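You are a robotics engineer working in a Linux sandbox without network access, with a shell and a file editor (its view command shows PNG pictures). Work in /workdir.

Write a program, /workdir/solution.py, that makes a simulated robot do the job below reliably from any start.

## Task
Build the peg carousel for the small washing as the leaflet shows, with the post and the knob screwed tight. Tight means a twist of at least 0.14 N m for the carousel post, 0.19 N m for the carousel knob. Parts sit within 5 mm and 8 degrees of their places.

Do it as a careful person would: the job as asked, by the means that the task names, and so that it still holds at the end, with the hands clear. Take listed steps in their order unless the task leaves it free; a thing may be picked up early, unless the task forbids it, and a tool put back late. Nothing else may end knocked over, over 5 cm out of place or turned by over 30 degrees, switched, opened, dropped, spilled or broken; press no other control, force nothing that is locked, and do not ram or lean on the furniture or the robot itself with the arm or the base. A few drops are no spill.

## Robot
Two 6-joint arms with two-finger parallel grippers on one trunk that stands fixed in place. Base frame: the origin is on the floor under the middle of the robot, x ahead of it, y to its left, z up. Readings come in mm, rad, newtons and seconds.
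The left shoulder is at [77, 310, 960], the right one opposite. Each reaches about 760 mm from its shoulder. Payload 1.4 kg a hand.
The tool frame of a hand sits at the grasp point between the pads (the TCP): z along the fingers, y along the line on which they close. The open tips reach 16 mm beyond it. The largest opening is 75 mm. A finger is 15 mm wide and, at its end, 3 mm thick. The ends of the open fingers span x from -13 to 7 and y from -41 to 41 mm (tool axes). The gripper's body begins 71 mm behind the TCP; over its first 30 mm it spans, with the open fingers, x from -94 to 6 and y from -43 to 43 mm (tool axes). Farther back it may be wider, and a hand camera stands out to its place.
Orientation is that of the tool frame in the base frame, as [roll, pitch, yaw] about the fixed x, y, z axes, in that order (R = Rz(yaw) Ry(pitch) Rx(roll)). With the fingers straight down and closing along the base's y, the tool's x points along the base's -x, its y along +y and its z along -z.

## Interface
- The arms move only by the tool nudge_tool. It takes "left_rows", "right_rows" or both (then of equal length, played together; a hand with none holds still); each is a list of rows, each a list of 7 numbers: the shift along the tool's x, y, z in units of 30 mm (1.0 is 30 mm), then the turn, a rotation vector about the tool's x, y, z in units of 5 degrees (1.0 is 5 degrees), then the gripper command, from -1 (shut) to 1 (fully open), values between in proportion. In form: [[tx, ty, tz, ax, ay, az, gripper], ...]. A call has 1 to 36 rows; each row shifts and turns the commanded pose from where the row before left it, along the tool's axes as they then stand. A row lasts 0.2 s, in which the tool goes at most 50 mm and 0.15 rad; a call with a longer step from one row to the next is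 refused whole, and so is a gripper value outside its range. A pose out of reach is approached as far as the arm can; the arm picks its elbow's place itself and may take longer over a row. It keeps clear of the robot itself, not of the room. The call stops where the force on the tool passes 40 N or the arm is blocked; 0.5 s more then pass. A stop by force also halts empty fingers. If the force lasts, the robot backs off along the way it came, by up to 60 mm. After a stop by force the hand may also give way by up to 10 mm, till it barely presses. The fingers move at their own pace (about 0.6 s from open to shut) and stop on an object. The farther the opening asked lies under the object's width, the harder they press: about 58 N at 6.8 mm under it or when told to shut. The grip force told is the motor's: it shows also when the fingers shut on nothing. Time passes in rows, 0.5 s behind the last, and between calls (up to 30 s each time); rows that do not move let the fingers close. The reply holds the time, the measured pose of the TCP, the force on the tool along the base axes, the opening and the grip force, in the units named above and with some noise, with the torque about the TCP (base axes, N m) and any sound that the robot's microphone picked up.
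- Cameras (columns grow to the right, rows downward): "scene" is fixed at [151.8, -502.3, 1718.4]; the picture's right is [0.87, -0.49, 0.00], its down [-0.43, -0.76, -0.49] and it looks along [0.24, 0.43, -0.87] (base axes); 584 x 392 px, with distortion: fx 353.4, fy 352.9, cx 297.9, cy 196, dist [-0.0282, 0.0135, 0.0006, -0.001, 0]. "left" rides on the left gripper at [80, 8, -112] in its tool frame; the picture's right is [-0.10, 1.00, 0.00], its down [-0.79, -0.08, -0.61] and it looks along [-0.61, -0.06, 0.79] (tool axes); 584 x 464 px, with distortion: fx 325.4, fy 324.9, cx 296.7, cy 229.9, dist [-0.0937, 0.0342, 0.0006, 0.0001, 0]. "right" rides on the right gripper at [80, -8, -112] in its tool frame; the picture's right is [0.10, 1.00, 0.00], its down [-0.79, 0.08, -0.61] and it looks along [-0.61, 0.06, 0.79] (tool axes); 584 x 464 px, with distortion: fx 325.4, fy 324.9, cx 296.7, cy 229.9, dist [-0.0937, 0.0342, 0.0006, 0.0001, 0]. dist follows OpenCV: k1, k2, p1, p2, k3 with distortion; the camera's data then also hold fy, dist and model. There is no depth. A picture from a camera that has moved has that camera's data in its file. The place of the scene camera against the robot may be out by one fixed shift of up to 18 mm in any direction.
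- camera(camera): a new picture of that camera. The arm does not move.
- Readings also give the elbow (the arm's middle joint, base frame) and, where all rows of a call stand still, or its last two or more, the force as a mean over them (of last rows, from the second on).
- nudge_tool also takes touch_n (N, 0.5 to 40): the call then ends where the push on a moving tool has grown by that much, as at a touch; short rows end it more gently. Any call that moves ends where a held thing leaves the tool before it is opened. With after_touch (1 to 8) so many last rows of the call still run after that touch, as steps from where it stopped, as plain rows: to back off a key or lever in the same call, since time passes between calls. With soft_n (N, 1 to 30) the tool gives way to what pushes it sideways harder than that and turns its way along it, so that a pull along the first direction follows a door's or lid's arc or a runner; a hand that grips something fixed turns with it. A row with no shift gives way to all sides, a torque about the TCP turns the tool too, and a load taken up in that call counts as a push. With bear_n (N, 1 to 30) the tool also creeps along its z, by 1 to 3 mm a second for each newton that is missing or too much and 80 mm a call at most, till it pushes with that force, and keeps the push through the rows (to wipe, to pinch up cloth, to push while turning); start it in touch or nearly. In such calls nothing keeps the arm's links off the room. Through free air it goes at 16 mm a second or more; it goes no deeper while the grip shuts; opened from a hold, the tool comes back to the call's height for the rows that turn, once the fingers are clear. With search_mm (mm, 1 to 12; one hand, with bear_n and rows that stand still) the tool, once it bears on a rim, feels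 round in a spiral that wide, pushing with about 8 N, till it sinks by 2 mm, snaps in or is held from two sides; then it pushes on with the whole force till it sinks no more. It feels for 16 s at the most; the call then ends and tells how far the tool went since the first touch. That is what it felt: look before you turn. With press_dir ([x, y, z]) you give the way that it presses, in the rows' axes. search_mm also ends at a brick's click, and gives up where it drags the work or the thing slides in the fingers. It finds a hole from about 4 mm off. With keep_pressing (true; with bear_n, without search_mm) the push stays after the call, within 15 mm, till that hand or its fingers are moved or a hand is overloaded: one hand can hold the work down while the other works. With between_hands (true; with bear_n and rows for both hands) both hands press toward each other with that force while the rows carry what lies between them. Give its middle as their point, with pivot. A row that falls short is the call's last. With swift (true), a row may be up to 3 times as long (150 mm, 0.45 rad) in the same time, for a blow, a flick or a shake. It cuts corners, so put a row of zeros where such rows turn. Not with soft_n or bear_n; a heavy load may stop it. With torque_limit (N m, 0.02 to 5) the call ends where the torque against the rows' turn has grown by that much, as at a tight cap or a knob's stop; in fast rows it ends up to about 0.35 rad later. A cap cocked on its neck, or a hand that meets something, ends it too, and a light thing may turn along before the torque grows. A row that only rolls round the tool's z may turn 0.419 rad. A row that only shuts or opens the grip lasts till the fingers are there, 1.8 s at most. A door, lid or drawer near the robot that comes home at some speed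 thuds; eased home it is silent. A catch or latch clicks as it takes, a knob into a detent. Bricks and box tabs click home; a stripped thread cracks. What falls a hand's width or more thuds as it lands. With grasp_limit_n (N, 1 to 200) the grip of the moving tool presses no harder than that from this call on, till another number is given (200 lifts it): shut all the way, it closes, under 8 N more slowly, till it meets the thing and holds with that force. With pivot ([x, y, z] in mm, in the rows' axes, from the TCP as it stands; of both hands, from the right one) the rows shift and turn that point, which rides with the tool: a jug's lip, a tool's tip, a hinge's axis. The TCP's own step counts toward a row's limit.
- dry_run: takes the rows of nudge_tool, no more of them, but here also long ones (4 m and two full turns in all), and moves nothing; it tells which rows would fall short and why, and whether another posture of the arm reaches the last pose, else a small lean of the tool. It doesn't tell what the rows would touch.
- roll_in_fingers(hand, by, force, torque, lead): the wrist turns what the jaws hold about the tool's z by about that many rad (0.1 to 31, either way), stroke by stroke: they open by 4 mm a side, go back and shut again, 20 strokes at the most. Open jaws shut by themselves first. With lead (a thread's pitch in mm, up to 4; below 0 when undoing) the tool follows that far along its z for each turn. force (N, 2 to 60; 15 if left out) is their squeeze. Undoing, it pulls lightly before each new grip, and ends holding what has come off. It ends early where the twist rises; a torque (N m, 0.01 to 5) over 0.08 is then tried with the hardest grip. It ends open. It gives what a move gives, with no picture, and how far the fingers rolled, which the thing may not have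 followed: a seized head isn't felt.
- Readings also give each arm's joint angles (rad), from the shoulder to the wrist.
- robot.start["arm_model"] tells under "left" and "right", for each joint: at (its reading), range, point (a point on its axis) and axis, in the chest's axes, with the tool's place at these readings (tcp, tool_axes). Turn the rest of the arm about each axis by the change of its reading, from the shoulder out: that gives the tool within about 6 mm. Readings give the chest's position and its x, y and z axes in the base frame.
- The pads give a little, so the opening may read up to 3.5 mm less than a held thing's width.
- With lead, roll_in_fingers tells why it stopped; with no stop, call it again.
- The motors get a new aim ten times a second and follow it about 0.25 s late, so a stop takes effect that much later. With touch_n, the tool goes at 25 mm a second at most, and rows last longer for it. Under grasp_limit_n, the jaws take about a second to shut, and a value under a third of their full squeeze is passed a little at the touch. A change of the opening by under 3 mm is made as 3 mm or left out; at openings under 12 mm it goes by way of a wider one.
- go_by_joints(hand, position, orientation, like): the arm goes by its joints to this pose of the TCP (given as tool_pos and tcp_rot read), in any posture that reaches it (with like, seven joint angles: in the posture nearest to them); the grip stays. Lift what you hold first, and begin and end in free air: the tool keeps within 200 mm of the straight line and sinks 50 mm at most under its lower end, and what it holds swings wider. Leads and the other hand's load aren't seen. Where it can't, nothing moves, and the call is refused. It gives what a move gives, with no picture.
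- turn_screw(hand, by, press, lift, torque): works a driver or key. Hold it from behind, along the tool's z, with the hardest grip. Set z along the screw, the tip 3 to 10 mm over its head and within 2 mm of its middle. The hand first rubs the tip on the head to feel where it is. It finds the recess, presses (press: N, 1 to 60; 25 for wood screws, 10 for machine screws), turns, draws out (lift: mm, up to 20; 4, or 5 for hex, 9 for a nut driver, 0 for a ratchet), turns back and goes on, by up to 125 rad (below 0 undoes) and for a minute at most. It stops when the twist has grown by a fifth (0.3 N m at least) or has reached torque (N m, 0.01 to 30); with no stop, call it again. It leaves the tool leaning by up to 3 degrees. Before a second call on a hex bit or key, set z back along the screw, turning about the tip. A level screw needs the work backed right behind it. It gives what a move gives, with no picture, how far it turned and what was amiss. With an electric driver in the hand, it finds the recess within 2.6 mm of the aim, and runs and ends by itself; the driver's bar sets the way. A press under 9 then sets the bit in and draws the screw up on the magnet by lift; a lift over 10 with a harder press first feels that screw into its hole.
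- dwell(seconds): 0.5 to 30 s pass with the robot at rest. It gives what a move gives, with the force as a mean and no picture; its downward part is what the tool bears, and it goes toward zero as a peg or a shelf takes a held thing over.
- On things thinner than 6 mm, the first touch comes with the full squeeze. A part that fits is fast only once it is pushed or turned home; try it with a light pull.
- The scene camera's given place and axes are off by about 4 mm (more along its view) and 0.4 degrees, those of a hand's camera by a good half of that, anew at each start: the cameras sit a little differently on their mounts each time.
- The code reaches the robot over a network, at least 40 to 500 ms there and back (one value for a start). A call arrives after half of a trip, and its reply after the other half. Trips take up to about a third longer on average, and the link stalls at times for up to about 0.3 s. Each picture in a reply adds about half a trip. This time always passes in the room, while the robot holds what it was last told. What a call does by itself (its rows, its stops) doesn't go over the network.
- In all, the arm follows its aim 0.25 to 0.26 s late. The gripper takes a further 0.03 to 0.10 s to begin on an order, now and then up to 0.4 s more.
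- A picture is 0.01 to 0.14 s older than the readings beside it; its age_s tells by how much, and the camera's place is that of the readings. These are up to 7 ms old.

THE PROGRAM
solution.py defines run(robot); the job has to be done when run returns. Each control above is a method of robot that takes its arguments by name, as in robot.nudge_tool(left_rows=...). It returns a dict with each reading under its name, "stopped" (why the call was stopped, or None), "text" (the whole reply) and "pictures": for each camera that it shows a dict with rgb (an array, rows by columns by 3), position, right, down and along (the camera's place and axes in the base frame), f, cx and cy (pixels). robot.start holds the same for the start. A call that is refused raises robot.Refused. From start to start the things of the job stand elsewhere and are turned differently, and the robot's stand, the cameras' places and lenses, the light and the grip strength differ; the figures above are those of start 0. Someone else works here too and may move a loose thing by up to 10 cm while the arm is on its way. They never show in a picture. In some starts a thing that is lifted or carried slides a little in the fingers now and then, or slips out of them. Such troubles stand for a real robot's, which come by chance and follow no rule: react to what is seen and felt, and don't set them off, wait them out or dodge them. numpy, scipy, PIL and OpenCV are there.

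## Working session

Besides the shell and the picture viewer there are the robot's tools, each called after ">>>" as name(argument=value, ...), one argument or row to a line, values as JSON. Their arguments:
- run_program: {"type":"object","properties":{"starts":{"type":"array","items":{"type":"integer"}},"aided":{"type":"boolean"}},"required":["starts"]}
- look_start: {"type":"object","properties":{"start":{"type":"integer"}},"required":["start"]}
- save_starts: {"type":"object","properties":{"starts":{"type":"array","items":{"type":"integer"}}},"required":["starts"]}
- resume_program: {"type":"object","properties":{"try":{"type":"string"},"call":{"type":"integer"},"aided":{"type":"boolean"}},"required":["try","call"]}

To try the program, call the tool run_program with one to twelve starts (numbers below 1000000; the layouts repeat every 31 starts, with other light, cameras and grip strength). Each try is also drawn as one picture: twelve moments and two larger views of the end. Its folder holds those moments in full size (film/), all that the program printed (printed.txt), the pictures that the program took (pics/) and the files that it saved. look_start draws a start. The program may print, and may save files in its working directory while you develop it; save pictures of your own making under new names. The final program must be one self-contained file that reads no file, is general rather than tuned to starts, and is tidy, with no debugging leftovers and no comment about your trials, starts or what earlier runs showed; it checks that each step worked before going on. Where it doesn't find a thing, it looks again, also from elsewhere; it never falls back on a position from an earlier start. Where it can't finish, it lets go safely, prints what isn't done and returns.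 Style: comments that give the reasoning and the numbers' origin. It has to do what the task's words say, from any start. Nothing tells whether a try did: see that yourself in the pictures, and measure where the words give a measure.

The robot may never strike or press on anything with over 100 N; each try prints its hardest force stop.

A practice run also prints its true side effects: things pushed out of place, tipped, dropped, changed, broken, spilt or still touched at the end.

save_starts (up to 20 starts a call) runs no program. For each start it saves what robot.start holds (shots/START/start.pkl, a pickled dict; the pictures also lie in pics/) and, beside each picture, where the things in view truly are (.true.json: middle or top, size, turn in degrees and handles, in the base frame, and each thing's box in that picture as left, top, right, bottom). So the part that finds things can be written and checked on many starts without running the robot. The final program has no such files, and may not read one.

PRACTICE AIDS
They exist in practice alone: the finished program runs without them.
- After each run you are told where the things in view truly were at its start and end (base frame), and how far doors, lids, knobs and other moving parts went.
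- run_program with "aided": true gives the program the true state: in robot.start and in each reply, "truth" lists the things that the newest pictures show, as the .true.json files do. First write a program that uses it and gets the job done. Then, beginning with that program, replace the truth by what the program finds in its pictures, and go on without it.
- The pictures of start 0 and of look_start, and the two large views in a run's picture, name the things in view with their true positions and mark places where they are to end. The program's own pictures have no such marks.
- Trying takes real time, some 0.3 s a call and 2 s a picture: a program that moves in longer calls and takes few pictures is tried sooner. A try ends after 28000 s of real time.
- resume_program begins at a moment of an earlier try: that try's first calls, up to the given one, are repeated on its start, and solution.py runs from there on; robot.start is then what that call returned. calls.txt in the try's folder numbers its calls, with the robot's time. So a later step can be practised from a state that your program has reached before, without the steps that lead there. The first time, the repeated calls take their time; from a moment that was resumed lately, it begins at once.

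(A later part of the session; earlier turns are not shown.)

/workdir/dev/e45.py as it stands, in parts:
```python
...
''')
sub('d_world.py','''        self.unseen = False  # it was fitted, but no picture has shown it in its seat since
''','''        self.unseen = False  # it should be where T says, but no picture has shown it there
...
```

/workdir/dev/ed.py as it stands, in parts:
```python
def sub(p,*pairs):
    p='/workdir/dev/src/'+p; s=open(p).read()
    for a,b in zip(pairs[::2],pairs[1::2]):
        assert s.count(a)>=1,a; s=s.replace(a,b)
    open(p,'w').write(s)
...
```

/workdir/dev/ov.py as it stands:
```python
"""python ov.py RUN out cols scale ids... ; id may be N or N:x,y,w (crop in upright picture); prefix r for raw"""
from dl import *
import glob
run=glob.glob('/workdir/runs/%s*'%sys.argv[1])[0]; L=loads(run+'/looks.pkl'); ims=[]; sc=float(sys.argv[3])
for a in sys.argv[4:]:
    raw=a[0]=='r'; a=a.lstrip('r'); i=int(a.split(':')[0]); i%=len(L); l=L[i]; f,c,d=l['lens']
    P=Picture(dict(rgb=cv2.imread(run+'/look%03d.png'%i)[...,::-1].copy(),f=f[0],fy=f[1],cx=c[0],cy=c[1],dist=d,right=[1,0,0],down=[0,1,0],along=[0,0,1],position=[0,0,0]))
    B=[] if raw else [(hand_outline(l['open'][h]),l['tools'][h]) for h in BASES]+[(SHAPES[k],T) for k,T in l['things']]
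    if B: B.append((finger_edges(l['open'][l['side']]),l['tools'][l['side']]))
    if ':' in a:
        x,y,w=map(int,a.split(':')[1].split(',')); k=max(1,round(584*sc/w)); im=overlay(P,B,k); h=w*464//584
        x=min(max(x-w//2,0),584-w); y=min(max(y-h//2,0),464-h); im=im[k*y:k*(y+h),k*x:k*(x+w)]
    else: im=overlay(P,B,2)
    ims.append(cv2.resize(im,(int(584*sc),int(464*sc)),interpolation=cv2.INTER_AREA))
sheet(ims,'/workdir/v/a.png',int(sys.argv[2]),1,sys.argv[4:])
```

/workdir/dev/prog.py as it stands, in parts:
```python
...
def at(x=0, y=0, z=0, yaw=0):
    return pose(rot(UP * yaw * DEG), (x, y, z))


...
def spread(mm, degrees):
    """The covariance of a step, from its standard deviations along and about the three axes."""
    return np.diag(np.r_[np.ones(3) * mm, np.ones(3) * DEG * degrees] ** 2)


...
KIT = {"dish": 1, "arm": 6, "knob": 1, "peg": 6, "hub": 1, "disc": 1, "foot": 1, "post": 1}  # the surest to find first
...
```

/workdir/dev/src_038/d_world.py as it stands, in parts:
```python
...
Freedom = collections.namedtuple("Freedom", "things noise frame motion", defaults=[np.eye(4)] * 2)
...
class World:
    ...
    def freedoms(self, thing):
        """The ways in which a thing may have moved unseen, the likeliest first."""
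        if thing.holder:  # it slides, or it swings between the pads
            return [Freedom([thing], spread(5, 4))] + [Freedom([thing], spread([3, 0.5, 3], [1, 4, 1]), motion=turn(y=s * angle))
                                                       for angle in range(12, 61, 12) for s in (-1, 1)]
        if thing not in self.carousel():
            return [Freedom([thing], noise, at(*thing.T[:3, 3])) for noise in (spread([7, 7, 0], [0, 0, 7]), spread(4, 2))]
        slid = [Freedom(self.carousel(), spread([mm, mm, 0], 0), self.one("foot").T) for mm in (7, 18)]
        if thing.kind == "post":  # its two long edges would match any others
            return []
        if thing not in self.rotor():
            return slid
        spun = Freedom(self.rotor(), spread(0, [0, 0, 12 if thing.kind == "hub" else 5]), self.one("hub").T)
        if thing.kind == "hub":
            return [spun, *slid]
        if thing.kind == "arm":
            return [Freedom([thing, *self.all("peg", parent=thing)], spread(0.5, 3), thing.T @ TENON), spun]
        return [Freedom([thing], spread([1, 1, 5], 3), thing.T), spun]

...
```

```bash
cd /workdir/dev; export OMP_NUM_THREADS=1; head -40 /workdir/runs/039_start132/log.txt | cut -c1-330; cat src/e_finder.py
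```

```text
[3 6s] look 0 right fing 0.93/1.5
[3 6s] find dish [167  91] 0.76/1.0/0
[3 6s] find arm [168  96] 0.44/1.0/0 0.41/1.0/0 0.43/1.0/10 0.00/0.9/10 0.42/1.0/90 0.44/1.0/90 0.45/1.0/90 0.43/1.0/90
[3 6s] find arm [161  95] 0.46/1.0/0 0.40/1.0/0 0.43/1.0/10 0.39/1.0/10 0.41/1.0/90 0.42/1.0/90 0.43/1.0/90 0.43/1.0/90
[3 6s] find arm [174  96] 0.33/0.8/0 0.51/1.0/0 0.49/1.0/10 0.00/0.9/10 0.42/1.0/90 0.44/1.0/90 0.45/1.0/90 0.47/1.0/90
[3 6s] find arm [159  88] 0.00/1.0/0 0.51/1.0/0 0.47/1.0/10 0.48/1.0/10 0.00/1.0/90 0.47/1.0/90 0.41/1.0/90 0.46/1.0/90
[3 6s] find knob [161  88] 0.49/1.0/0
[3 6s] find knob [156  95] 0.47/1.0/0
[3 6s] find peg [171  87] 0.67/1.0/0 0.66/1.0/85 0.49/1.0/84
[3 6s] find peg [170  79] 0.67/1.0/0 0.65/1.0/85 0.62/1.0/84
[3 6s] find peg [204  62] 0.74/1.0/0 0.56/1.0/85 0.56/1.0/84
[3 6s] find peg [269  21] 0.44/1.0/85 0.57/1.0/84
[3 6s] find peg [253  14] 0.59/1.0/85 0.55/1.0/84
[3 6s] find hub [166  52] 0.87/1.0/0
[3 6s] find disc [150  71] 0.78/1.0/0
[3 6s] find foot [71 59] 0.31/1.0/0
[3 6s] find foot [101  63] 0.30/1.0/0
[3 6s] missing ['dish', 'arm', 'knob', 'peg', 'foot', 'post', 'arm tray', 'peg tray'] [[585.  68. 763.]
 [589.  85. 789.]
 [571.  35. 789.]
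 [490.  33. 809.]
 [474.  25. 809.]
 [356.  62. 809.]
 [207. 121. 771.]
 [209.  79. 771.]]
[5 17s] look 1 right fing 0.95/0.1 disc 0.99/7.0
[5 17s] find dish [150  42] 0.86/1.0/0
[5 17s] find peg [164  20] 0.70/1.0/0 0.53/1.0/85 0.47/0.8/84
[5 17s] find peg [220  25] 0.74/1.0/0 0.51/1.0/85 0.45/1.0/84
[5 17s] find peg [195  38] 0.82/1.0/0 0.52/1.0/85 0.44/1.0/84
[5 17s] find peg [246   8] 0.00/0.9/85 0.00/0.8/84
[5 17s] find peg [257   4] 0.36/0.9/85 0.37/0.8/84
[5 17s] find foot [224  73] 0.86/1.0/0
[5 17s] find foot [142  92] 0.32/1.0/0
[5 17s] find foot [68 50] 0.28/1.0/0
[5 17s] missing ['arm', 'knob', 'peg', 'foot', 'post', 'arm tray', 'peg tray'] [[503. 305. 773.]]
[7 23s] look 2 right fing 0.94/0.1 dish 0.83/2.8 disc 0.80/1.0 hub 0.89/0.6 peg 0.61/0.5 peg 0.70/0.6
[7 23s] find peg [164  28] 0.82/1.0/0 0.48/1.0/85 0.40/1.0/84
[7 23s] find peg [206   9] 0.82/0.6/0 0.53/0.7/85 0.33/0.8/84
[7 23s] find peg [204   3] 0.68/0.7/0 0.43/0.7/85 0.33/0.8/84


# ---------------------------------------------------------------------------- finding things

KIT = {"dish": 1, "arm": 6, "knob": 1, "peg": 6, "hub": 1, "disc": 1, "foot": 1, "post": 1}  # the surest to find first
# The ways a part rests on a flat floor, each with the yaws in which it looks different.
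ROUND, HALVES = [0], (range(0, 180, 6), range(180, 360, 6))
RESTS = {kind: [(np.eye(4), ROUND)] for kind in ("dish", "knob", "disc", "foot")}
RESTS["hub"] = [(np.eye(4), range(0, 60, 6))]
# An arm lies with its eye on a rest, with its eye on the floor, or on either side.
RESTS["arm"] = list(itertools.product([np.eye(4), at(-48.5) @ turn(y=10.4) @ at(48.5)]
                                      + [at(z=6.8) @ turn(y=-1.8) @ turn(x=side) for side in (-90, 90)], HALVES))
RESTS["peg"] = [(np.eye(4), range(0, 180, 30))] + [
    (at(z=half) @ turn(y=90 - (10.5 - half) * 1.15) @ turn(z=roll), range(0, 360, 12)) for half, roll in ((6.5, 0), (4.9, 90))]
RESTS["post"] = [(np.eye(4), ROUND)] + [(at(z=11) @ turn(y=90), yaws) for yaws in HALVES]
# For each tray: the parts that stand on it in rows, their places, and where its single parts lie (from its middle).
TRAYS = {"arm tray": ("arm", ARM_RESTS, {"knob": at(1, 135)}),
         "peg tray": ("peg", PEG_HOLDERS, {"dish": at(-40, 97), "hub": at(68, -99), "disc": at(68, 15.5)})}
YAW_SIGMA = {"arm": 5, "hub": 5, "peg": 20}  # the other parts are round


class Finder:
    """Searches one picture of a hand camera for the things that the world doesn't know."""
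    CELL = 16  # px of the halved picture: so far a shape can be shifted and still look the same

    def __init__(self, world, picture, side, openings, least_share):
        self.world, self.picture, self.side, self.openings = world, picture, side, openings
        self.least_share = least_share  # of a thing has to show; where much is hidden, a wrong pose may fit as well
        self.small = picture.halved()
        self.hints = []  # places where something may be that has to be seen from nearer or from another side

    def known(self):
        return [t for t in self.world.things if t.kind in KIT and not t.doubted]

    def prepare(self, kind):
        """Maps of the kind's colour and of edges, kept to where the table isn't hidden by the hands or by known parts."""
        small = self.small
        small.pose = self.world.tool(self.side) @ self.world.mount(self.side)
        height, width = small.rgb.shape[:2]
        points = small.on_level(np.stack(np.meshgrid(np.arange(width), np.arange(height)), -1), TRAY_Z)
        bodies = self.world.bodies(self.side, self.openings, [t for t in self.world.things if t not in self.known()])
        free = np.zeros((height, width), np.float32)
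        free.flat[unhidden(apply(inv(small.pose), points), bodies)] = 1
        self.tints = np.pad(small.colour_map(SHAPES[kind].colour) * free, small.PAD)[None]
        self.edges = small.edge_maps() * np.pad(cv2.dilate(free, np.ones((3, 3))), small.PAD)

    def matches(self, kind, pixel, reach):
        """For each way to rest, the best (score, pixel, pose) of a part whose middle shows within reach of a pixel."""
        shape, small, found = SHAPES[kind], self.small, []

        def resting(u, yaw):
            spot = small.on_level(u, TRAY_Z + middle[2])[0]
            return at(*small.on_level(u, self.world.floor(spot, kind) + middle[2])[0], yaw) @ at(*-middle) @ rest

        # The post can't fall out of its deep holder, and lying it would match many a bright edge.
        for rest, yaws in RESTS[kind][:1 if kind == "post" and kind not in self.world.handled else None]:
            middle, best = apply(rest, shape.middle), (0,)
            frame = inv(small.pose) @ resting(pixel, 0) @ inv(rest) @ at(*middle)
            for yaw in yaws:
                T = frame @ at(yaw=yaw) @ at(*-middle) @ rest
                u = small.pixels(apply(T, shape.core))
                share = small.shifted_mean(self.tints, np.zeros(len(u), int), u, reach)
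                if share.max() > 0.45:
                    points, tangents = shape.own_edges(inv(T)[:3, 3], 100)
                    u, normals, _ = small.edge_pixels(apply(T, points), tangents @ T[:3, :3].T)
                    scores = small.shifted_mean(self.edges, small.bins(normals), u, reach) * share
                    shift = np.array(np.unravel_index(scores.argmax(), scores.shape))[::-1] - reach
                    best = max(best, (scores.max(), pixel + shift, yaw), key=lambda b: b[0])
            if best[0] > 0.2:
                found.append((*best[:2], resting(*best[1:])))
        return found

    def guesses(self, kind):
        """The matches of all cells that hold some of the kind's colour and are near enough to tell, the best first."""
        small, reach, found = self.small, self.CELL, []
        for y, x in itertools.product(*(range(reach, n + reach, 2 * reach) for n in small.rgb.shape[:2])):
            around = self.tints[0, y + small.PAD - 2 * reach:, x + small.PAD - 2 * reach:][:4 * reach, :4 * reach]
            if np.linalg.norm(small.on_level((x, y), TRAY_Z)[0] - small.pose[:3, 3]) < 620 and around.sum() > 12:
                found += self.matches(kind, np.array([x, y]), reach)
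        return sorted(found, key=lambda f: -f[0])

    def trial(self, kind, T):
        """Adds a thing at about T and fits it. Its direction from the camera is known better than its place."""
        world, middle = self.world, SHAPES[kind].middle
        A = adjoint(inv(T) @ at(*apply(T, middle)))
        lies = tilt_of(T) > 45
        noise = spread([100, 100, 1 if lies else 0.15], [2 * lies + 0.2] * 2 + [5 if lies else YAW_SIGMA.get(kind, 0.01)])
        thing = world.add(kind, T, A @ noise @ A.T)
        X, rates = world.in_camera(self.side, thing)
        rates = self.picture.pixel_rates(apply(X, middle)) @ X[:3, :3] @ np.c_[np.eye(3), -skew(middle)] @ rates
        world.update(lambda: (np.zeros(2), rates), np.eye(2) / 3 ** 2, np.zeros(2))  # to 3 px
        others = world.bodies(self.side, self.openings, [t for t in world.things if t is thing or t.doubted])
        if kind == "peg" and not lies and not world.one("peg tray"):
            others.append((SLEEVE, X))
        return thing, world.fit(self.picture, self.side, thing, others)

    def merit(self, kind, T):
        """The quality of the fit near T, 0 if it's of another colour; and how much of it is in the open."""
        thing, fit = self.trial(kind, T)
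        self.world.remove(thing)
        hands = self.world.bodies(self.side, self.openings, self.world.things)
        in_view = len(seen_edges(self.picture, thing.shape, fit.pose(), hands)[0]) / max(fit.count, 1)
        return fit.quality * (fit.colour > 0.5 and fit.share() > 0.35), fit.share() * in_view

    def find(self, kind):
        """Adds new things of a kind one by one, as each makes the camera's pose surer for the next."""
        world, core, done = self.world, SHAPES[kind].core, []

        def taken(T):
            return any(np.mean(t.shape.distance(apply(inv(world.place(t)) @ T, core)) < 3) > 0.25 for t in self.known())

        if len(world.all(kind, doubted=False)) == KIT[kind]:
            return
        self.prepare(kind)
        for _, pixel, _ in self.guesses(kind):
            if len(world.all(kind, doubted=False)) == KIT[kind] or len(done) > KIT[kind] + 5:
                return
            if any(np.linalg.norm(pixel - u) < 5 for u in done):
                continue
            tried = [(*self.merit(kind, T), T) for _, _, T in self.matches(kind, pixel, 5) if not taken(T)]
            if not tried:
                continue
            done.append(pixel)
            note("find", kind, pixel, " ".join("%.2f/%.1f/%.0f" % (m, s, tilt_of(T)) for m, s, T in tried))
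            merit, share, T = max(tried, key=lambda t: t[0] - 0.03 * (tilt_of(t[2]) > 5))  # most parts stand upright
            middle = apply(T, SHAPES[kind].middle)
            farthest = 560 if kind in UNMISTAKABLE else 460 if self.known() else 330  # the first find sets the camera's tilt
            sure = merit > 0.66 and np.linalg.norm(middle - self.small.pose[:3, 3]) < farthest
            if kind == "arm":  # its long bar matches in any pose, so the best one has to stand out
                rival = max((m for m, _, other in tried if np.linalg.norm(rotvec(T[:3, :3].T @ other[:3, :3])) > 0.5), default=0)
                sure = sure and merit > max(0.77, rival + 0.06)
            if not sure or share < self.least_share:
                self.hints += [middle] if merit > 0.5 else []
            else:
                thing, fit = self.trial(kind, T)
                world.accept(fit)
                if len(world.all(kind)) > KIT[kind]:
                    world.remove(min(world.all(kind, doubted=True), key=lambda t: apart(t.T, thing.T)))
                self.prepare(kind)

    def find_tray(self, name):
        """Finds a tray by its rows of parts. Several poses may suit these; the single parts tell which, or else its edges."""
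        world, (kind, places, singles) = self.world, TRAYS[name]
        standing = [t for t in world.all(kind) if tilt_of(t.T) < 5]
        if world.one(name) or len(standing) < 4:
            return
        real, nominal = np.array([t.T[:2, 3] for t in standing]), np.array([T[:2, 3] for T in places])
        poses = {}
        for yaw, spot, place in itertools.product(range(0, 360, 4), real, nominal):
            gaps = cdist(real - spot, (nominal - place) @ at(yaw=yaw)[:2, :2].T)
            pairs = np.argwhere(gaps < 12)
            if len(pairs) >= 4:
                a, b = real[pairs[:, 0]] @ [1, 1j], nominal[pairs[:, 1]] @ [1, 1j]
                turning = np.exp(1j * np.angle(np.vdot(b - b.mean(), a - a.mean())))
                middle = a.mean() - turning * b.mean()
                T = at(middle.real, middle.imag, TRAY_Z, np.angle(turning) / DEG)
                poses[pairs.tobytes()] = T, len(pairs)
        best = (0,)
        most = max((count for _, count in poses.values()), default=0)
        for T, count in (p for p in poses.values() if p[1] == most):
            on_it = sum(apart(t.T, T @ singles[t.kind]) < 22 for t in self.known() if t.kind in singles)
            aligned = kind == "peg" or sum(abs(wrap(yaw_of(t.T) - yaw_of(T))) < 20 for t in standing) >= 4
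            if aligned and (on_it or self.least_share < 0.7):
                tray = self.add_tray(name, T, standing[0])
                fit = world.fit(self.picture, self.side, tray, world.bodies(self.side, self.openings, [tray]))
                world.remove(tray)
                note("tray", name, T[:2, 3], yaw_of(T), count, on_it, fit.quality)
                best = max(best, (fit.quality + on_it, fit.quality, T), key=lambda b: b[0])
        if best[0] and best[1] > 0.3:
            tray = self.add_tray(name, best[2], standing[0])
            self.holster()
            world.see(self.picture, self.side, self.openings, [tray])

    def holster(self):
        """A peg that stands at a holder is in it, which tells its turn."""
        world, tray = self.world, self.world.one("peg tray")
        for peg, place in itertools.product(world.all("peg", turn_known=False) if tray else (), PEG_HOLDERS):
            if not peg.lies() and apart(peg.T, tray.T @ place) < 8:
                world.seat(peg, tray, place, spread([0.6, 0.6, 0.1], [1.5, 1.5, 3]))
                peg.turn_known = True

    def add_tray(self, name, T, beside):
        tray = self.world.add(name, T, np.zeros((6, 6)))
        self.world.seat(tray, beside, inv(beside.T) @ T, np.zeros((6, 6)))
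        rates = np.diag([1.0, 1, 0, 0, 0, 0]) @ self.world.place_rates(tray)  # it shares the part's level error only
        self.world.redefine(tray, T, rates, spread([2.5, 2.5, 0.1], [0.05, 0.05, 1.5]))
        return tray

    def find_post(self):
        """The post is too plain for the search in cells, so it counts as in its holder till a picture denies it."""
        tray = self.world.one("peg tray")
        if tray and not self.world.one("post"):
            post = self.world.add("post", tray.T @ POST_HOLDER, np.zeros((6, 6)))
            self.world.seat(post, tray, POST_HOLDER, spread([1, 1, 0.1], [1.2, 1.2, 0.01]))
            self.world.see(self.picture, self.side, self.openings, [post])
            post.unseen = not post.sight

    def find_all(self):
        for kind in KIT:
            if kind == "post":
                for name in TRAYS:
                    self.find_tray(name)
                self.find_post()
            if kind != "post" or self.world.one("post"):
                self.find(kind)
        self.holster()
```

```bash
cd /workdir/dev; export OMP_NUM_THREADS=1; grep -v "find " /workdir/runs/039_start132/log.txt | grep -v "^ *\[ *[0-9]*\.\|^ \[" | head -40 | cut -c1-330; cat t32.py
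```

```text
[3 6s] look 0 right fing 0.93/1.5
[3 6s] missing ['dish', 'arm', 'knob', 'peg', 'foot', 'post', 'arm tray', 'peg tray'] [[585.  68. 763.]
[5 17s] look 1 right fing 0.95/0.1 disc 0.99/7.0
[5 17s] missing ['arm', 'knob', 'peg', 'foot', 'post', 'arm tray', 'peg tray'] [[503. 305. 773.]]
[7 23s] look 2 right fing 0.94/0.1 dish 0.83/2.8 disc 0.80/1.0 hub 0.89/0.6 peg 0.61/0.5 peg 0.70/0.6
[7 23s] missing ['arm', 'knob', 'peg', 'foot', 'post', 'arm tray', 'peg tray'] [[353. 115. 809.]
[9 28s] look 3 right fing 0.91/0.1 dish 0.87/3.5 disc 0.80/0.5 hub 0.91/0.2 peg 0.61/0.3
[9 28s] tray peg tray [474.04  16.78] -91.37 5 3 0.83
[9 28s] look 4 right fing 0.91/0.0 dish 0.87/0.4 disc 0.80/0.1 hub 0.91/0.0 peg 0.89/0.5 peg 0.89/0.1 peg 0.85/0.3
[9 28s] look 5 right fing 0.91/0.0 dish 0.87/0.4 disc 0.80/0.0 hub 0.91/0.0 peg 0.89/0.1 peg 0.89/0.1 peg 0.85/0.2
[9 28s] missing ['arm', 'knob', 'foot', 'arm tray'] [[507. 312. 773.]]
[11 35s] look 6 right fing 0.93/0.0 hub 0.81/6.0
[11 35s] missing ['arm', 'knob', 'foot', 'arm tray'] []
[13 40s] look 7 right fing 0.95/0.0 dish 0.87/4.0 disc 0.81/0.2 hub 0.94/0.1 peg t 0.89/1.1 peg 0.89/0.3 peg 0.80/0.2 peg 0.77/0.1
[13 40s] missing ['arm', 'knob', 'foot', 'arm tray'] []
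[15 45s] look 8 right fing 0.95/0.0 hub 0.86/3.6 disc 0.76/0.4
[15 45s] missing ['arm', 'knob', 'foot', 'arm tray'] []
[17 52s] look 9 right fing 0.93/0.0 dish 0.91/2.5 peg t 0.88/0.3 peg 0.89/0.1 peg 0.86/0.2 peg 0.79/0.4
[17 52s] missing ['arm', 'knob', 'arm tray'] []
[19 57s] look 10 right fing 0.96/0.0 dish 0.86/2.4 disc 0.79/0.3 peg t 0.88/0.3 post 0.85/0.3 peg 0.76/0.4 peg 0.87/0.3 peg 0.94/0.2
[19 57s] missing ['arm', 'knob', 'arm tray'] []
[22 63s] look 11 left fing 0.91/5.8 foot 0.79/6.6 dish 0.86/5.8 peg t 0.89/0.1 peg 0.91/0.1
[22 63s] missing ['arm', 'knob', 'arm tray'] [[628. 592. 774.]]
[24 70s] look 12 left fing 0.83/0.2 foot 0.81/3.1
[24 70s] missing ['arm', 'knob', 'arm tray'] [[551. 533. 768.]
[26 84s] look 13 left fing 0.80/0.1 arm 0.91/2.2
[26 84s] tray arm tray [490.82 594.94] -89.98 6 1 0.6
[26 84s] look 14 left fing 0.80/0.0 arm 0.91/0.2 arm 0.87/0.2 arm 0.83/0.3 arm t 0.59/2.4 arm t 0.67/8.3 knob 0.84/0.1
[26 84s] missing [] [[740. 404. 774.]]
[26 84s] SURVEY hub:3 disc:4 dish:4 peg:4 peg:4 peg:4 peg:4 peg:3 peg:3 peg tray post foot:4 leaflet arm:5 arm:5 arm:5 arm:5 arm:5 arm:5 knob arm tray
[26 84s] CHECKPOINT 00f 26
[26 84s] ===== placing the foot
[28 94s] look 15 right fing 0.93/0.0 dish 0.78/4.6 foot 0.87/1.3 peg t 0.84/1.0 peg 0.77/0.5 peg 0.87/0.2 peg 0.89/0.1 post 0.79/0.3 peg 0.85/0.1
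[28 94s] turn [0.5  0.6  0.61 0.63 0.67 0.74 0.77 0.77 0.59 0.67 0.88 0.88]
[30 104s] look 16 left fing 0.88/0.0 hub 0.85/7.2 dish 0.78/2.7 disc 0.85/0.3 peg t 0.88/0.3 peg 0.90/0.5 peg 0.87/0.1 peg 0.90/0.1 peg 0.89/0.1 peg 0.79/0.0
[30 104s] turn [1.14 1.25 1.32 1.31 1.31 1.34 1.38 1.42 1.21 1.38 1.66 1.68]
[30 104s] foot [502.86 306.46] [418.91 356.55] 430.79 476.1 83
[30 104s] plan 9.16 ('left', 'foot', 'grasp', 0, 'spin', 0) 2
[34 135s] look 17 left foot 0.82/1.9 dish 0.85/0.3
[37 139s] arrive left [ 0. 55. 61. 63.  0. -1.] [-1.  1.  1. -1.  1. -1.] [ 0.04  0.2  -0.48  0.43 -0.15  0.06] miss [-0.2  0.1 -0.5]
"""replays the survey pictures of earlier tapes through the present filter and tells its consistency with the truth"""
from dl import *; import glob,re,os,multiprocessing as mp
def data(d):
    c='/tmp/sv_%s.pkl'%os.path.basename(d)
    if not os.path.exists(c):
        n=[int(re.match(r'\[(\d+)',l)[1]) for l in open(d+'/log.txt') if 'SURVEY' in l]
        if not n: return None
        f=open(d+'/tape.pkl','rb'); T=[pickle.load(f) for _ in range(n[0]+1)]; pickle.dump(T,open(c,'wb'))
    return pickle.load(open(c,'rb'))
def score(W,truth):
    TP=truth_poses(truth); rows=[]; res=[]; names=[]
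    from scipy.optimize import linear_sum_assignment as lsa
    pairs=[]
    for kind in KIT:
        m=[t for k,T,t in TP if k==kind]; ths=W.all(kind,doubted=False)
        if m and ths: pairs+=[(ths[i],m[j]) for i,j in zip(*lsa(cdist([apply(t.T,(t.shape.low+t.shape.high)/2) for t in ths],[t['centre'] for t in m])**2))]
    for th,t in pairs:
        mid=(th.shape.low+th.shape.high)/2; c=apply(th.T,mid)
        if t['tilt']>5: continue
        J=(th.T[:3,:3]@np.c_[np.eye(3),-skew(mid)]@W.unit(th.index))[:2]; rows+=list(J); res+=list((c-t['centre'])[:2]); names.append(th.kind)
    if not rows: return 0,0,0,0
    J=np.array(rows); r=np.array(res); S=J@W.cov@J.T+0.12*np.eye(len(r))
    P=(r.reshape(-1,2)); return len(names),r@np.linalg.solve(S,r)/len(r),np.abs(P-np.median(P,0)).max(),np.linalg.norm(np.median(P,0))
def one(d,verbose=False):
    T=data(d)
    if T is None: return ''
    class Fake:
        start=T[0]
    rig=Rig(Fake()); W=rig.world; out=[]; truth={}
    t0=time.time()
    for n,k,r in T[1:]:
        if not isinstance(r,dict): continue
        if n!='camera':
            rig.reply=r
            for s in BASES: W.follow(s,joints_for(s,read_pose(r,s)))
            continue
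        side=k['camera']; p=dict(r['pictures'][side]); p['rgb']=cv2.imdecode(p['rgb'],1); P=Picture(p); rig.follow_camera(side,P)
        W.see(P,side,rig.openings(),most=30); Finder(W,P,side,rig.openings(),0.8).find_all(); tr=r['truth']
        if verbose: print(side,np.round(score(W,T[0]["truth"]),1),len(W.things),[t.kind for t in W.things if t.doubted],(W.errors[side][:9]/np.r_[[DEG]*6,1,1,1]).round(1))
    n,chi,rel,ab=score(W,tr if len(tr)>=len(T[0]['truth']) else T[0]['truth'])
    loc=[apply(inv(W.one(a).T),W.one(b).T[:3,3]).round()[:2] if W.one(a) and W.one(b) else None for a,b in(('arm tray','knob'),('peg tray','dish'),('peg tray','post'))]
    return str(loc).replace('array','')+str([t.kind for t in W.things if t.unseen])+' %s things %d chi %.1f rel %.1f abs %.0f doubted %d (%.0fs)'%(os.path.basename(d),len(W.things),chi,rel,ab,sum(t.doubted for t in W.things),time.time()-t0)
if __name__=='__main__':
    ds=[d for a in sys.argv[1:] for d in sorted(glob.glob('/workdir/runs/%s*'%a)) if os.path.exists(d+'/tape.pkl')]
    if len(ds)==1: print(one(ds[0],True))
    else:
        with mp.Pool(2) as p:
            for s in p.imap(one,ds): s and print(s,flush=True)
```

```bash
cd /workdir/dev; export OMP_NUM_THREADS=1; python3 - <<'E'
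from ed import *
sub('d_world.py','''            return [Freedom([thing], noise, at(*thing.T[:3, 3])) for noise in (spread([7, 7, 0], [0, 0, 7]), spread(4, 2))]
''','''            noises = [spread([7, 7, 0], [0, 0, 7])] + [spread(4, 2)] * (thing.kind in KIT)  # a tray stays flat on the table
            return [Freedom([thing], noise, at(*thing.T[:3, 3])) for noise in noises]
''')
E
python3 build.py; grep -n "FORCED\|TROUBLE" /workdir/runs/039_start139/log.txt | cut -c1-200; awk '/FORCED/{f=1} f' /workdir/runs/039_start139/log.txt | grep -v "TEXT\|arrive" | head -60 | cut -c1-250
```

```text
161:[51 163s] TROUBLE the dish slipped out of the fingers
687:[857 1583s] FORCED DROP ('peg', 3, 0.6) [409. -47. 968.]
690:[862 1596s] TROUBLE the peg slipped out of the fingers
1113:[1016 1894s] TROUBLE no peg is to be found where a hand can take it
1296:[1019 1927s] TROUBLE no peg is to be found where a hand can take it
1479:[1020 1927s] TROUBLE no peg is to be found where a hand can take it
1662:[1021 1927s] TROUBLE no peg is to be found where a hand can take it
1845:[1023 1995s] TROUBLE no peg is to be found where a hand can take it
2025:[1024 1995s] TROUBLE no peg is to be found where a hand can take it
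2035:    if len(TROUBLES)>most or RB[0].t>tmax: raise Trouble('cap')
[857 1583s] FORCED DROP ('peg', 3, 0.6) [409. -47. 968.]
[862 1596s] view [ 0.73 -0.65 -0.21]
[862 1596s] TROUBLE the peg slipped out of the fingers
[863 1596s] look 227 right disc 0.81/0.8 hub 0.77/0.1 dish 0.72/1.2 arm 0.93/0.6 peg* 0.17(c0.0)/1.1 arm 0.81/1.8 arm 0.78/0.3 post 0.75/0.2
[866 1602s] look 228 left fing 0.90/0.0 hub 0.73(c0.1)/1.1 disc 0.80/0.4 dish 0.83/0.4 arm 0.84/0.9 arm 0.84/0.3 arm 0.82/0.5 arm 0.77/0.8 arm 0.83/0.1 peg 0.85/0.5 peg 0.88/0.1 arm 0.65(c0.4)/0.3 knob 0.83/0.4 post 0.58/0.3 arm t 0.41/0.0
[866 1602s] ===== fitting the peg
[870 1615s] look 229 left fing 0.90/0.0 disc 0.89/0.8 knob 0.71/0.3 arm 0.71/1.3 arm 0.69/0.2 arm 0.82/0.1 peg 0.79/0.3 peg 0.70/0.3 peg 0.61/0.1
[870 1615s] find peg [153  73] 0.43/1.0/85 0.00/1.0/84
[870 1615s] missing ['peg'] []
[872 1622s] look 230 left fing 0.91/0.0 disc 0.88/0.7 hub 0.71(c0.5)/0.3 dish 0.84/0.5 peg t 0.75/1.2 arm 0.64/0.3 arm 0.82/0.1 arm 0.80/0.0 peg 0.28(c0.0)/21.8 peg 0.73/0.2 peg 0.90/0.2 peg 0.73/0.0 peg 0.74/0.0 post 0.83/0.1
[872 1622s] find peg [132  64] 0.82/1.0/0 0.59/1.0/85 0.00/1.0/84
[872 1622s] missing [] []
[874 1631s] look 231 left fing 0.87/0.0 peg t 0.74/0.6 peg 0.70/1.0 peg 0.73/0.4 peg 0.74/0.1
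[874 1631s] turn [0.69 0.52 0.59 0.67 0.62 0.73 0.7  0.66 0.48 0.83 0.83 0.67]
[876 1638s] look 232 right fing 0.79/0.0 dish 0.74/2.9 foot 0.91(c0.4)/0.5 peg t 0.84/0.9 peg 0.80/0.3 peg 0.90/0.1 peg 0.84/0.2 peg 0.83/0.2
[876 1638s] turn [1.35 1.14 1.28 1.39 1.2  1.31 1.37 1.33 1.07 1.66 1.67 1.48]
[876 1638s] plan 43.07 ('left', 'peg', 'grasp', 30, 'spin', 0) 8
[880 1654s] look 233 left peg t 0.73/3.1 peg 0.79(c0.5)/0.2 peg 0.75/0.1 peg 0.80/0.1
[884 1659s] look 234 left peg t 0.72/2.9 peg 0.78(c0.6)/0.1 peg 0.73/0.1 peg 0.73/0.0
[888 1665s] look 235 left peg t 0.73/2.2 peg* 0.76(c0.3)/0.9 peg 0.73/0.2 peg 0.78/0.1
[888 1665s] in hand [ 0.03  0.53 -0.32  0.15  0.64  1.32]
[888 1665s] target 6.1 0 0.0 0
[890 1678s] view [ 0.72  0.66 -0.21]
[892 1678s] look 236 right fing 0.80/0.0 dish 0.75/2.6 hub 0.76(c0.2)/0.6 disc 0.86/0.1 arm 0.87/0.1 arm 0.88/0.2 arm 0.79/0.2 peg 0.89/0.2 arm 0.84/0.1 peg* 0.88/0.7
[892 1678s] look 237 left peg t 0.70/3.0 arm 0.75/0.7 peg* 0.83/0.3 arm 0.68/0.7 peg 0.67/0.3 peg 0.71/0.0 peg 0.31(c0.0)/0.2
[892 1678s] turn [0.7  0.77 0.57 0.76 0.76 0.9  0.9  0.88 0.64 0.69 0.66 0.75]
[897 1684s] look 238 right fing 0.80/0.0 dish 0.73/0.4 hub 0.79(c0.3)/0.2 disc 0.86/0.1 arm 0.85/0.1 arm 0.88/0.2 arm 0.81/0.1 peg 0.91/0.1 arm 0.82/0.1 peg* 0.84/0.4
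[897 1684s] look 239 left peg t 0.74/0.6 arm 0.79/0.5 peg* 0.80/0.2 arm 0.74/0.2 peg 0.67/0.2 peg 0.64/0.1 peg 0.17(c0.0)/0.1
[897 1684s] hover [-1.48  0.05 58.19] aside [0. 0.]
[902 1690s] look 240 right fing 0.79/0.0 dish 0.74/0.4 hub 0.79(c0.3)/0.1 disc 0.85/0.1 arm 0.87/0.0 arm 0.86/0.2 arm 0.79/0.1 peg 0.90/0.1 arm 0.83/0.1 peg* 0.84/0.4
[902 1690s] look 241 left peg t 0.73/0.3 arm 0.75/0.4 peg* 0.80/0.1 arm 0.72/0.1 peg 0.69/0.2 peg 0.69/0.0 peg 0.25(c0.0)/0.0
[902 1690s] hover [ 0.42 -0.39 53.83] aside [0. 0.]
[914 1704s] look 242 right fing 0.79/0.0 dish 0.74/0.5 hub 0.82(c0.3)/0.1 disc 0.85/0.2 arm 0.86/0.3 arm 0.88/0.4 arm 0.85/0.2 peg 0.90/0.3 arm 0.85/0.3 peg* 0.85/0.1
[914 1704s] probe [ 0.57  0.33 43.75] [2.1, -3.1, 1.3]
[916 1708s] look 243 right fing 0.75/0.0 dish 0.75/0.4 hub 0.79(c0.3)/0.1 disc 0.86/0.1 arm 0.83/0.6 arm 0.71/0.2 arm 0.86/0.5 peg 0.85/0.3 post 0.78/0.2 peg* 0.89/0.5
[916 1708s] pushed [-0.06 -0.57  1.43] [1.6, -1.6, 2.0]
[920 1711s] look 244 right fing 0.77/0.0 dish 0.75/0.4 hub 0.81(c0.3)/0.1 disc 0.87/0.2 arm 0.86/0.5 arm 0.93/0.7 arm 0.86/0.5 peg 0.91/0.5 arm 0.86/0.7 peg 0.75/1.2
[920 1711s] look 245 left peg t 0.74/1.8 arm 0.81/1.2 arm 0.75/0.4 peg 0.84/0.9 peg 0.21(c0.1)/0.3 peg 0.67/0.1 peg 0.72/0.1
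[920 1711s] after True [-0.21 -0.37  0.04 -0.15 -0.29  0.58]
[920 1711s] CHECKPOINT 14 920
[920 1711s] ===== fitting the peg
[924 1723s] look 246 right fing 0.84/0.0 dish 0.81/0.4 foot 0.94/0.4 hub 0.78/0.1 peg t 0.88/0.1 peg 0.08(c0.0)/0.1 peg 0.81/0.1 post 0.73/0.1 peg 0.83/0.4
[924 1723s] find peg [118  41] 0.43/1.0/85 0.67/1.0/84
[924 1723s] missing [] []
[924 1723s] plan inf None 38
[924 1723s] plan 171.33 ('left', 'peg', 'grasp', 90, 'spin', 0) 48
[924 1723s] plan inf None 10
[924 1723s] plan inf None 72
[924 1723s] plan 140.9 ('left', 'peg', 'grasp', 80, 'spin', 0) 16
[924 1723s] plan inf None 16
[924 1723s] plan inf None 104
[924 1723s] plan inf None 58
[924 1723s] plan inf None 78
[924 1723s] plan inf None 64
[924 1723s] plan 135.98 ('right', 'peg', 'grasp', 84, 'spin', 0) 44
[924 1723s] plan inf None 26
[924 1723s] plan inf None 82
[924 1723s] plan 109.88 ('right', 'peg', 'grasp', 60, 'spin', 0) 11
[924 1723s] plan inf None 32
[924 1723s] plan inf None 88
```

```bash
cd /workdir/dev; export OMP_NUM_THREADS=1; python3 ov.py 039_start139 2 1.1 229 230 246 232; tail -5 /workdir/runs/039_start139/log.txt | cut -c1-400; grep -i "peg" /workdir/runs/039_start139/printed.txt | head; ls /workdir/runs/039_start139 | grep -v look | head -40
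```

```text
[1026 2038s] EXC prog.Trouble: cap
[1026 2038s] peg tray foot:3 leaflet arm tray dish:2 post hub:3 arm:2 arm:3 arm:2 arm:4 arm:4 arm:2 disc:2 knob peg:2 peg:2 peg:4 peg(81):18!T peg:5 peg:3
[1026 2038s] CHECKPOINT end 1026
[1028 2051s] 4793s real, 2051s robot, fitted 16
layout 15 [('peg', 3, 0.6)]
fitting the peg: the peg slipped out of the fingers
fitting the peg: no peg is to be found where a hand can take it
fitting the peg: no peg is to be found where a hand can take it
fitting the peg: no peg is to be found where a hand can take it
fitting the peg: no peg is to be found where a hand can take it
fitting the peg: no peg is to be found where a hand can take it
fitting the peg: no peg is to be found where a hand can take it
Not done: fitting the peg and all after it.
calls.txt
ck_00.pkl
ck_00f.pkl
ck_01.pkl
ck_02.pkl
ck_02t.pkl
ck_03.pkl
ck_04.pkl
ck_05.pkl
ck_06.pkl
ck_07.pkl
ck_08.pkl
ck_09.pkl
ck_10.pkl
ck_11.pkl
ck_11t.pkl
ck_12.pkl
ck_13.pkl
ck_14.pkl
ck_15.pkl
ck_16.pkl
ck_end.pkl
film
film.png
log.txt
pics
printed.txt
prog_used.py
solution.py
tape.pkl
```

View /workdir/v/a.png

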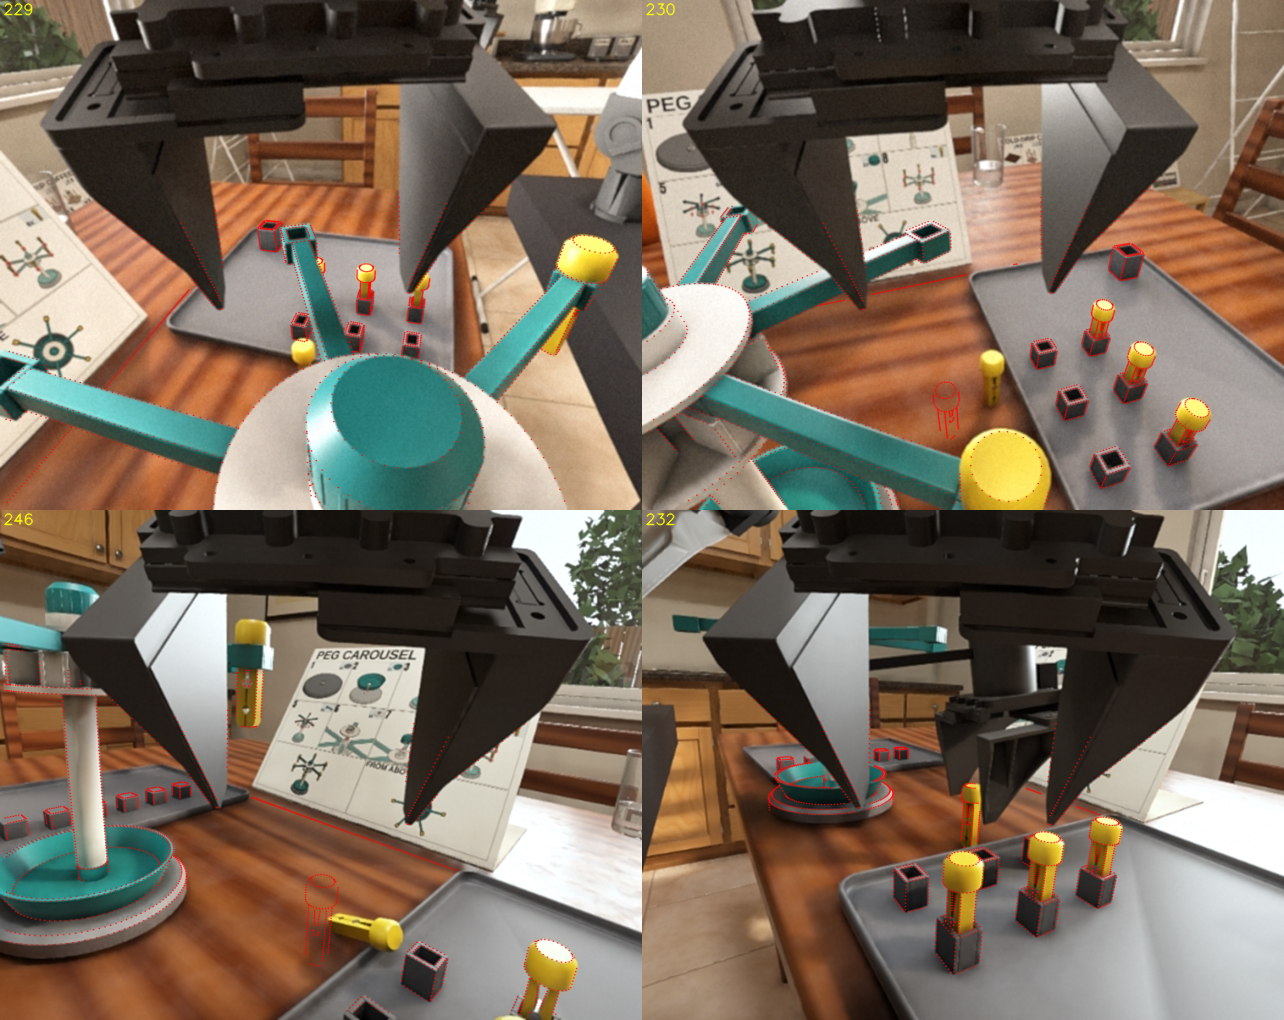

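```bash
cd /workdir/runs; for d in 02[6-9]_* 03*; do [ -f $d/printed.txt ] || continue; f=$(grep -c FORCED $d/log.txt 2>/dev/null); s=$(grep -o "the [a-z]* slipped" $d/printed.txt | awk '{print $2}' | tr '\n' ' '); e=$(tail -1 $d/printed.txt | cut -c1-50); [ -n "$s" ] && echo "$d forced=$f slips: $s | $e"; done; ls -d 02[6-9]_* 03* | wc -l; grep -l "left the tool" */log.txt | wc -l
```

```text
032_start9 forced=0 slips: peg  | 5838s real, 2985s robot, fitted 12
036_start23 forced=0 slips: peg  | 2496s real, 1629s robot, fitted 17
039_start132 forced=1 slips: arm  | 3568s real, 1610s robot, fitted 10
039_start138 forced=1 slips: peg  | 4403s real, 1813s robot, fitted 17
039_start139 forced=1 slips: dish peg  | 4793s real, 2051s robot, fitted 16
039_start151 forced=1 slips: peg  | 4632s real, 1967s robot, fitted 17
66
7
```

```bash
cd /workdir/dev; sed -n 140,320p src/f_hands.py
```

```text
        self.asked = float(np.clip(opening, 0, 75))
        self.send([self.commanded()], **options)

    def glide(self, poses, **options):
        """Follows these poses, one for each row, with each joint told to lead by its friction's lag."""
        path, last = [], self.commanded() - self.bias - self.way * self.LAG
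        for T in poses:
            q = self.joints(T)
            self.way = np.clip(self.way + (q - last) / (0.15 * DEG), -1, 1)
            path.append(q + self.bias + self.way * self.LAG)
            last = q
        return self.send(path, **options)

    def aim(self):
        """The true pose that the command stands for."""
        return self.world.true_chain(self.side, self.commanded() - self.bias - self.way * self.LAG)[0]

    def slide(self, T, pace=12, **options):
        return self.glide(between(self.aim(), T, pace, pace / 3), **options)

    def arrive(self, T, point=(0, 0, 0), onward=-UP, short=0):
        """Brings a point of the tool frame along onward to so many mm short of its place at T, and learns from the miss.

        Only a joint that has been moving for a while lags by the same angle each time. So the run-up of
        12 mm also turns the tool about the point, in the way that moves even the idlest joint the most.
        """
        if np.abs((self.joints(moved(T, -short * onward)) - self.world.joints[self.side]) * self.LEVERS).max() > 70:
            self.travel(moved(T, -(short + 12) * onward))  # too far to go unchecked
        if self.run_up is None:
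            pivot = at(*apply(T, point))
            starts = self.world.rough_joints(self.side, np.array(
                [moved(pivot @ turn(*a) @ inv(pivot) @ T, -12 * onward) for a in itertools.product((-1.6, 0, 1.6), repeat=3)]))
            ways = self.world.rough_joints(self.side, T) - starts
            room = np.min([self.world.joint_room(self.side, starts + share * ways) for share in (-short / 12, 1.3)], 0)
            self.run_up = ways[np.argmax((np.abs(ways) / (self.LAG + 0.5 * DEG)).min(1) + np.minimum(room - 0.025, 0) * 100
                                         - np.abs(ways).max(1) / (20 * DEG))]
        q, self.way = self.joints(T) - short / 12 * self.run_up, np.sign(self.run_up)
        lead = self.way * self.LAG
        if self.send([q + self.bias - self.run_up - lead]) or self.step_to(q + self.bias + lead):
            raise Trouble("the hand met something")
        self.rig.call("dwell", seconds=0.6)  # that move replies while the arm still has 2 mm to go
        self.arrivals += 1
        self.bias = np.clip(self.bias + max(1 / self.arrivals, 0.4) * (q - self.world.joints[self.side]), -1.2 * DEG, 1.2 * DEG)

    def creep(self, T, short, beyond):
        """Goes on from an arrival short of T to so many mm beyond it, in steps so small that the wrist keeps up."""
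        q = self.joints(T) + self.bias + self.way * self.LAG
        for way in np.linspace(-short, beyond, int((short + beyond) / 0.8) + 2)[1:]:
            if self.step_to(q + way / 12 * self.run_up):
                raise Trouble("the hand met something")
        self.rig.call("dwell", seconds=0.5)

    # Ways through the room

    def waypoints(self, T):
        """Joint angles for poses near T: back along the fingers, higher up and farther in or out."""
        out = (T[:3, 3] - BASES[self.side]) * [1, 1, 0]
        radius = np.linalg.norm(out)
        shifts = [up * UP - inward * out / radius for up in (0, 35, 80, 140, 220) for inward in (-50, 0, 50, 110, 190)
                  if radius - inward > 170 and (up or inward)]
        for shift in shifts + [T[:3, :3] @ v for v in ((0, 0, -30), (0, 0, -70), (50, 0, -10), (-50, 0, -10))]:
            for pitch in (0, 15, 30, 45):
                q = self.joints(pose(rot(np.cross(out, UP) / radius * pitch * DEG) @ T[:3, :3], T[:3, 3] + shift))
                if self.world.joint_room(self.side, q) > 0.03:
                    yield q
                    break

    def route(self, goal, room, scatter):
        """A short and roomy way to these joint angles as stretches (from, to, gaps on the way); None if there is none.

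        It leads over the waypoints of both ends and so many poses that are scattered round them by chance.
        """
        local, ends = self.outline(), np.array([self.world.joints[self.side], goal])
        end_gaps = np.array([room.clearance(q, local) for q in ends])
        nodes = [*ends]
        for end, gap in zip(ends, end_gaps):
            nodes += [q for q in self.waypoints(self.world.true_chain(self.side, end)[0]) if room.clearance(q, local) > 12]
            near = (end + self.rig.random.normal(size=6) * size / self.LEVERS for size in np.tile((12, 25, 50, 90), 5 * scatter))
            nodes += itertools.islice((q for q in near if self.world.joint_room(self.side, q) > 0.02
                                       and room.clearance(q, local) > min(gap + 5, 14)), scatter)
        lengths = cdist(np.array(nodes) * self.LEVERS, np.array(nodes) * self.LEVERS) + 40  # a corner costs time
        cost, stretches = lengths + 80, {}  # a stretch that has been checked is preferred

        def toll(a, b):
            """12 mm cover the arm's lag and swing, and 28 mm the map's errors too; the ends may be tighter."""
            way = np.linspace(a, b, int(np.linalg.norm((b - a) * self.LEVERS) / 14) + 3)
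            far = cdist(way * self.LEVERS, ends * self.LEVERS)
            gaps = np.zeros(len(way))
            for i in np.argsort(-(np.arange(len(way)) * 0.618 % 1)):  # in scattered order, to meet an obstacle early
                gaps[i] = room.clearance(way[i], local)
                if gaps[i] < min(12, *(end_gaps - 1 + 0.1 * far[i])):
                    return np.inf, None
            wanted = np.minimum(28, (end_gaps + 0.35 * far).min(1))
            return 0.6 * np.sum(np.maximum(wanted - gaps, 0) ** 2), (a, b, gaps)

        while len(stretches) < 2500:
            length, before = dijkstra(cost, indices=1, return_predecessors=True)
            if np.isinf(length[0]):
                break
            path = [0]
            while path[-1] != 1:
                path.append(before[path[-1]])
            edges = list(itertools.pairwise(path))
            for edge in edges:
                if edge not in stretches:
                    extra, stretches[edge] = toll(*(nodes[i] for i in edge))
                    cost[edge] = cost[edge[::-1]] = lengths[edge] + extra
                    if extra > 80:
                        break
            else:
                return [stretches[edge] for edge in edges]
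        return None

    def travel(self, T, opening=None):
        """Goes to T by a clear way, slowly at corners and in tight places, with the narrower of both openings."""
        goal, room = self.joints(T), Room(self)
        if not self.reaches(T, 0) or room.clearance(goal, self.outline(opening)) < -3:
            raise NoWay("there is no room for the hand")
        self.settle()
        if opening is not None and opening < self.asked - 3:
            self.set_opening(opening)
        stretches = self.route(goal, room, 0) or self.route(goal, room, 40)
        if stretches is None:
            raise NoWay("there is no clear way for the hand")
        self.way, self.bias, self.arrivals, self.run_up = np.zeros(6), np.zeros(6), 0, None
        path = []
        for a, b, gaps in stretches:
            along = np.linspace(0, np.linalg.norm((b - a) * self.LEVERS) + 1e-6, len(gaps))
            limits = np.clip(1.6 * gaps, 10, 46)  # mm a row
            limits[[0, -1]] = 7
            paces = np.sqrt((limits ** 2 + 20 * np.abs(along[:, None] - along)).min(1))  # 10 mm a row faster with each row
            times = np.r_[0, np.cumsum(2 * np.diff(along) / (paces[1:] + paces[:-1]))]
            rows = np.linspace(0, times[-1], int(times[-1]) + 2)[1:]
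            path += [a + t * (b - a) for t in np.interp(rows, times, along / along[-1])]
        if self.send(path + [goal] * 2):  # a picture is up to 0.14 s old, and a long roll ends late
            raise Trouble("the hand met something")
        if opening is not None and opening > self.asked:
            self.set_opening(opening)


class Rig:
    """The robot's two hands and cameras, with the filter that is fed by them."""

    def __init__(self, robot):
        self.robot, self.reply, self.random = robot, robot.start, np.random.default_rng(0)
        self.world = World({side: joints_for(side, read_pose(self.reply, side)) for side in BASES})
        self.hands = {side: Hand(self, side) for side in BASES}
        self.offsets = {side: [] for side in BASES}
        for side in BASES:
            self.follow_camera(side, Picture(self.reply["pictures"][side]))

    def call(self, name, **arguments):
        self.reply = getattr(self.robot, name)(**arguments)
        for side in BASES:
            self.world.follow(side, joints_for(side, read_pose(self.reply, side)))
        return self.reply

    def openings(self):
        return {side: hand.reading("opening") for side, hand in self.hands.items()}

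    def follow_camera(self, side, picture):
        """A camera's place is the newest reading of its arm, but for a fixed offset of about 1 mm in the base frame."""
        T, read = picture.given @ inv(MOUNTS[side]), read_pose(self.reply, side)
        self.offsets[side].append(np.r_[read[:3, 3] - T[:3, 3], rotvec(read[:3, :3] @ T[:3, :3].T)])
        offset = np.median(self.offsets[side], 0)
        self.world.follow(side, joints_for(side, pose(rot(offset[3:]) @ T[:3, :3], T[:3, 3] + offset[:3])))

    def shoot(self, hand):
        picture = Picture(self.robot.camera(camera=hand.side)["pictures"][hand.side])
        self.follow_camera(hand.side, picture)
        return picture

    def look(self, hands, *focus, most=8):
        """Takes a picture with each hand and fits what they show; a thing is in sight if any of them shows it."""
        sights, pictures = {}, [self.shoot(hand) for hand in hands]
        for hand, picture in zip(hands, pictures):
            self.world.see(picture, hand.side, self.openings(), focus, most)
            sights.update({t: t.sight or sights.get(t, False) for t in self.world.things if t.sight is not None})
        for thing, sight in sights.items():
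            thing.sight = sight
        return pictures
```

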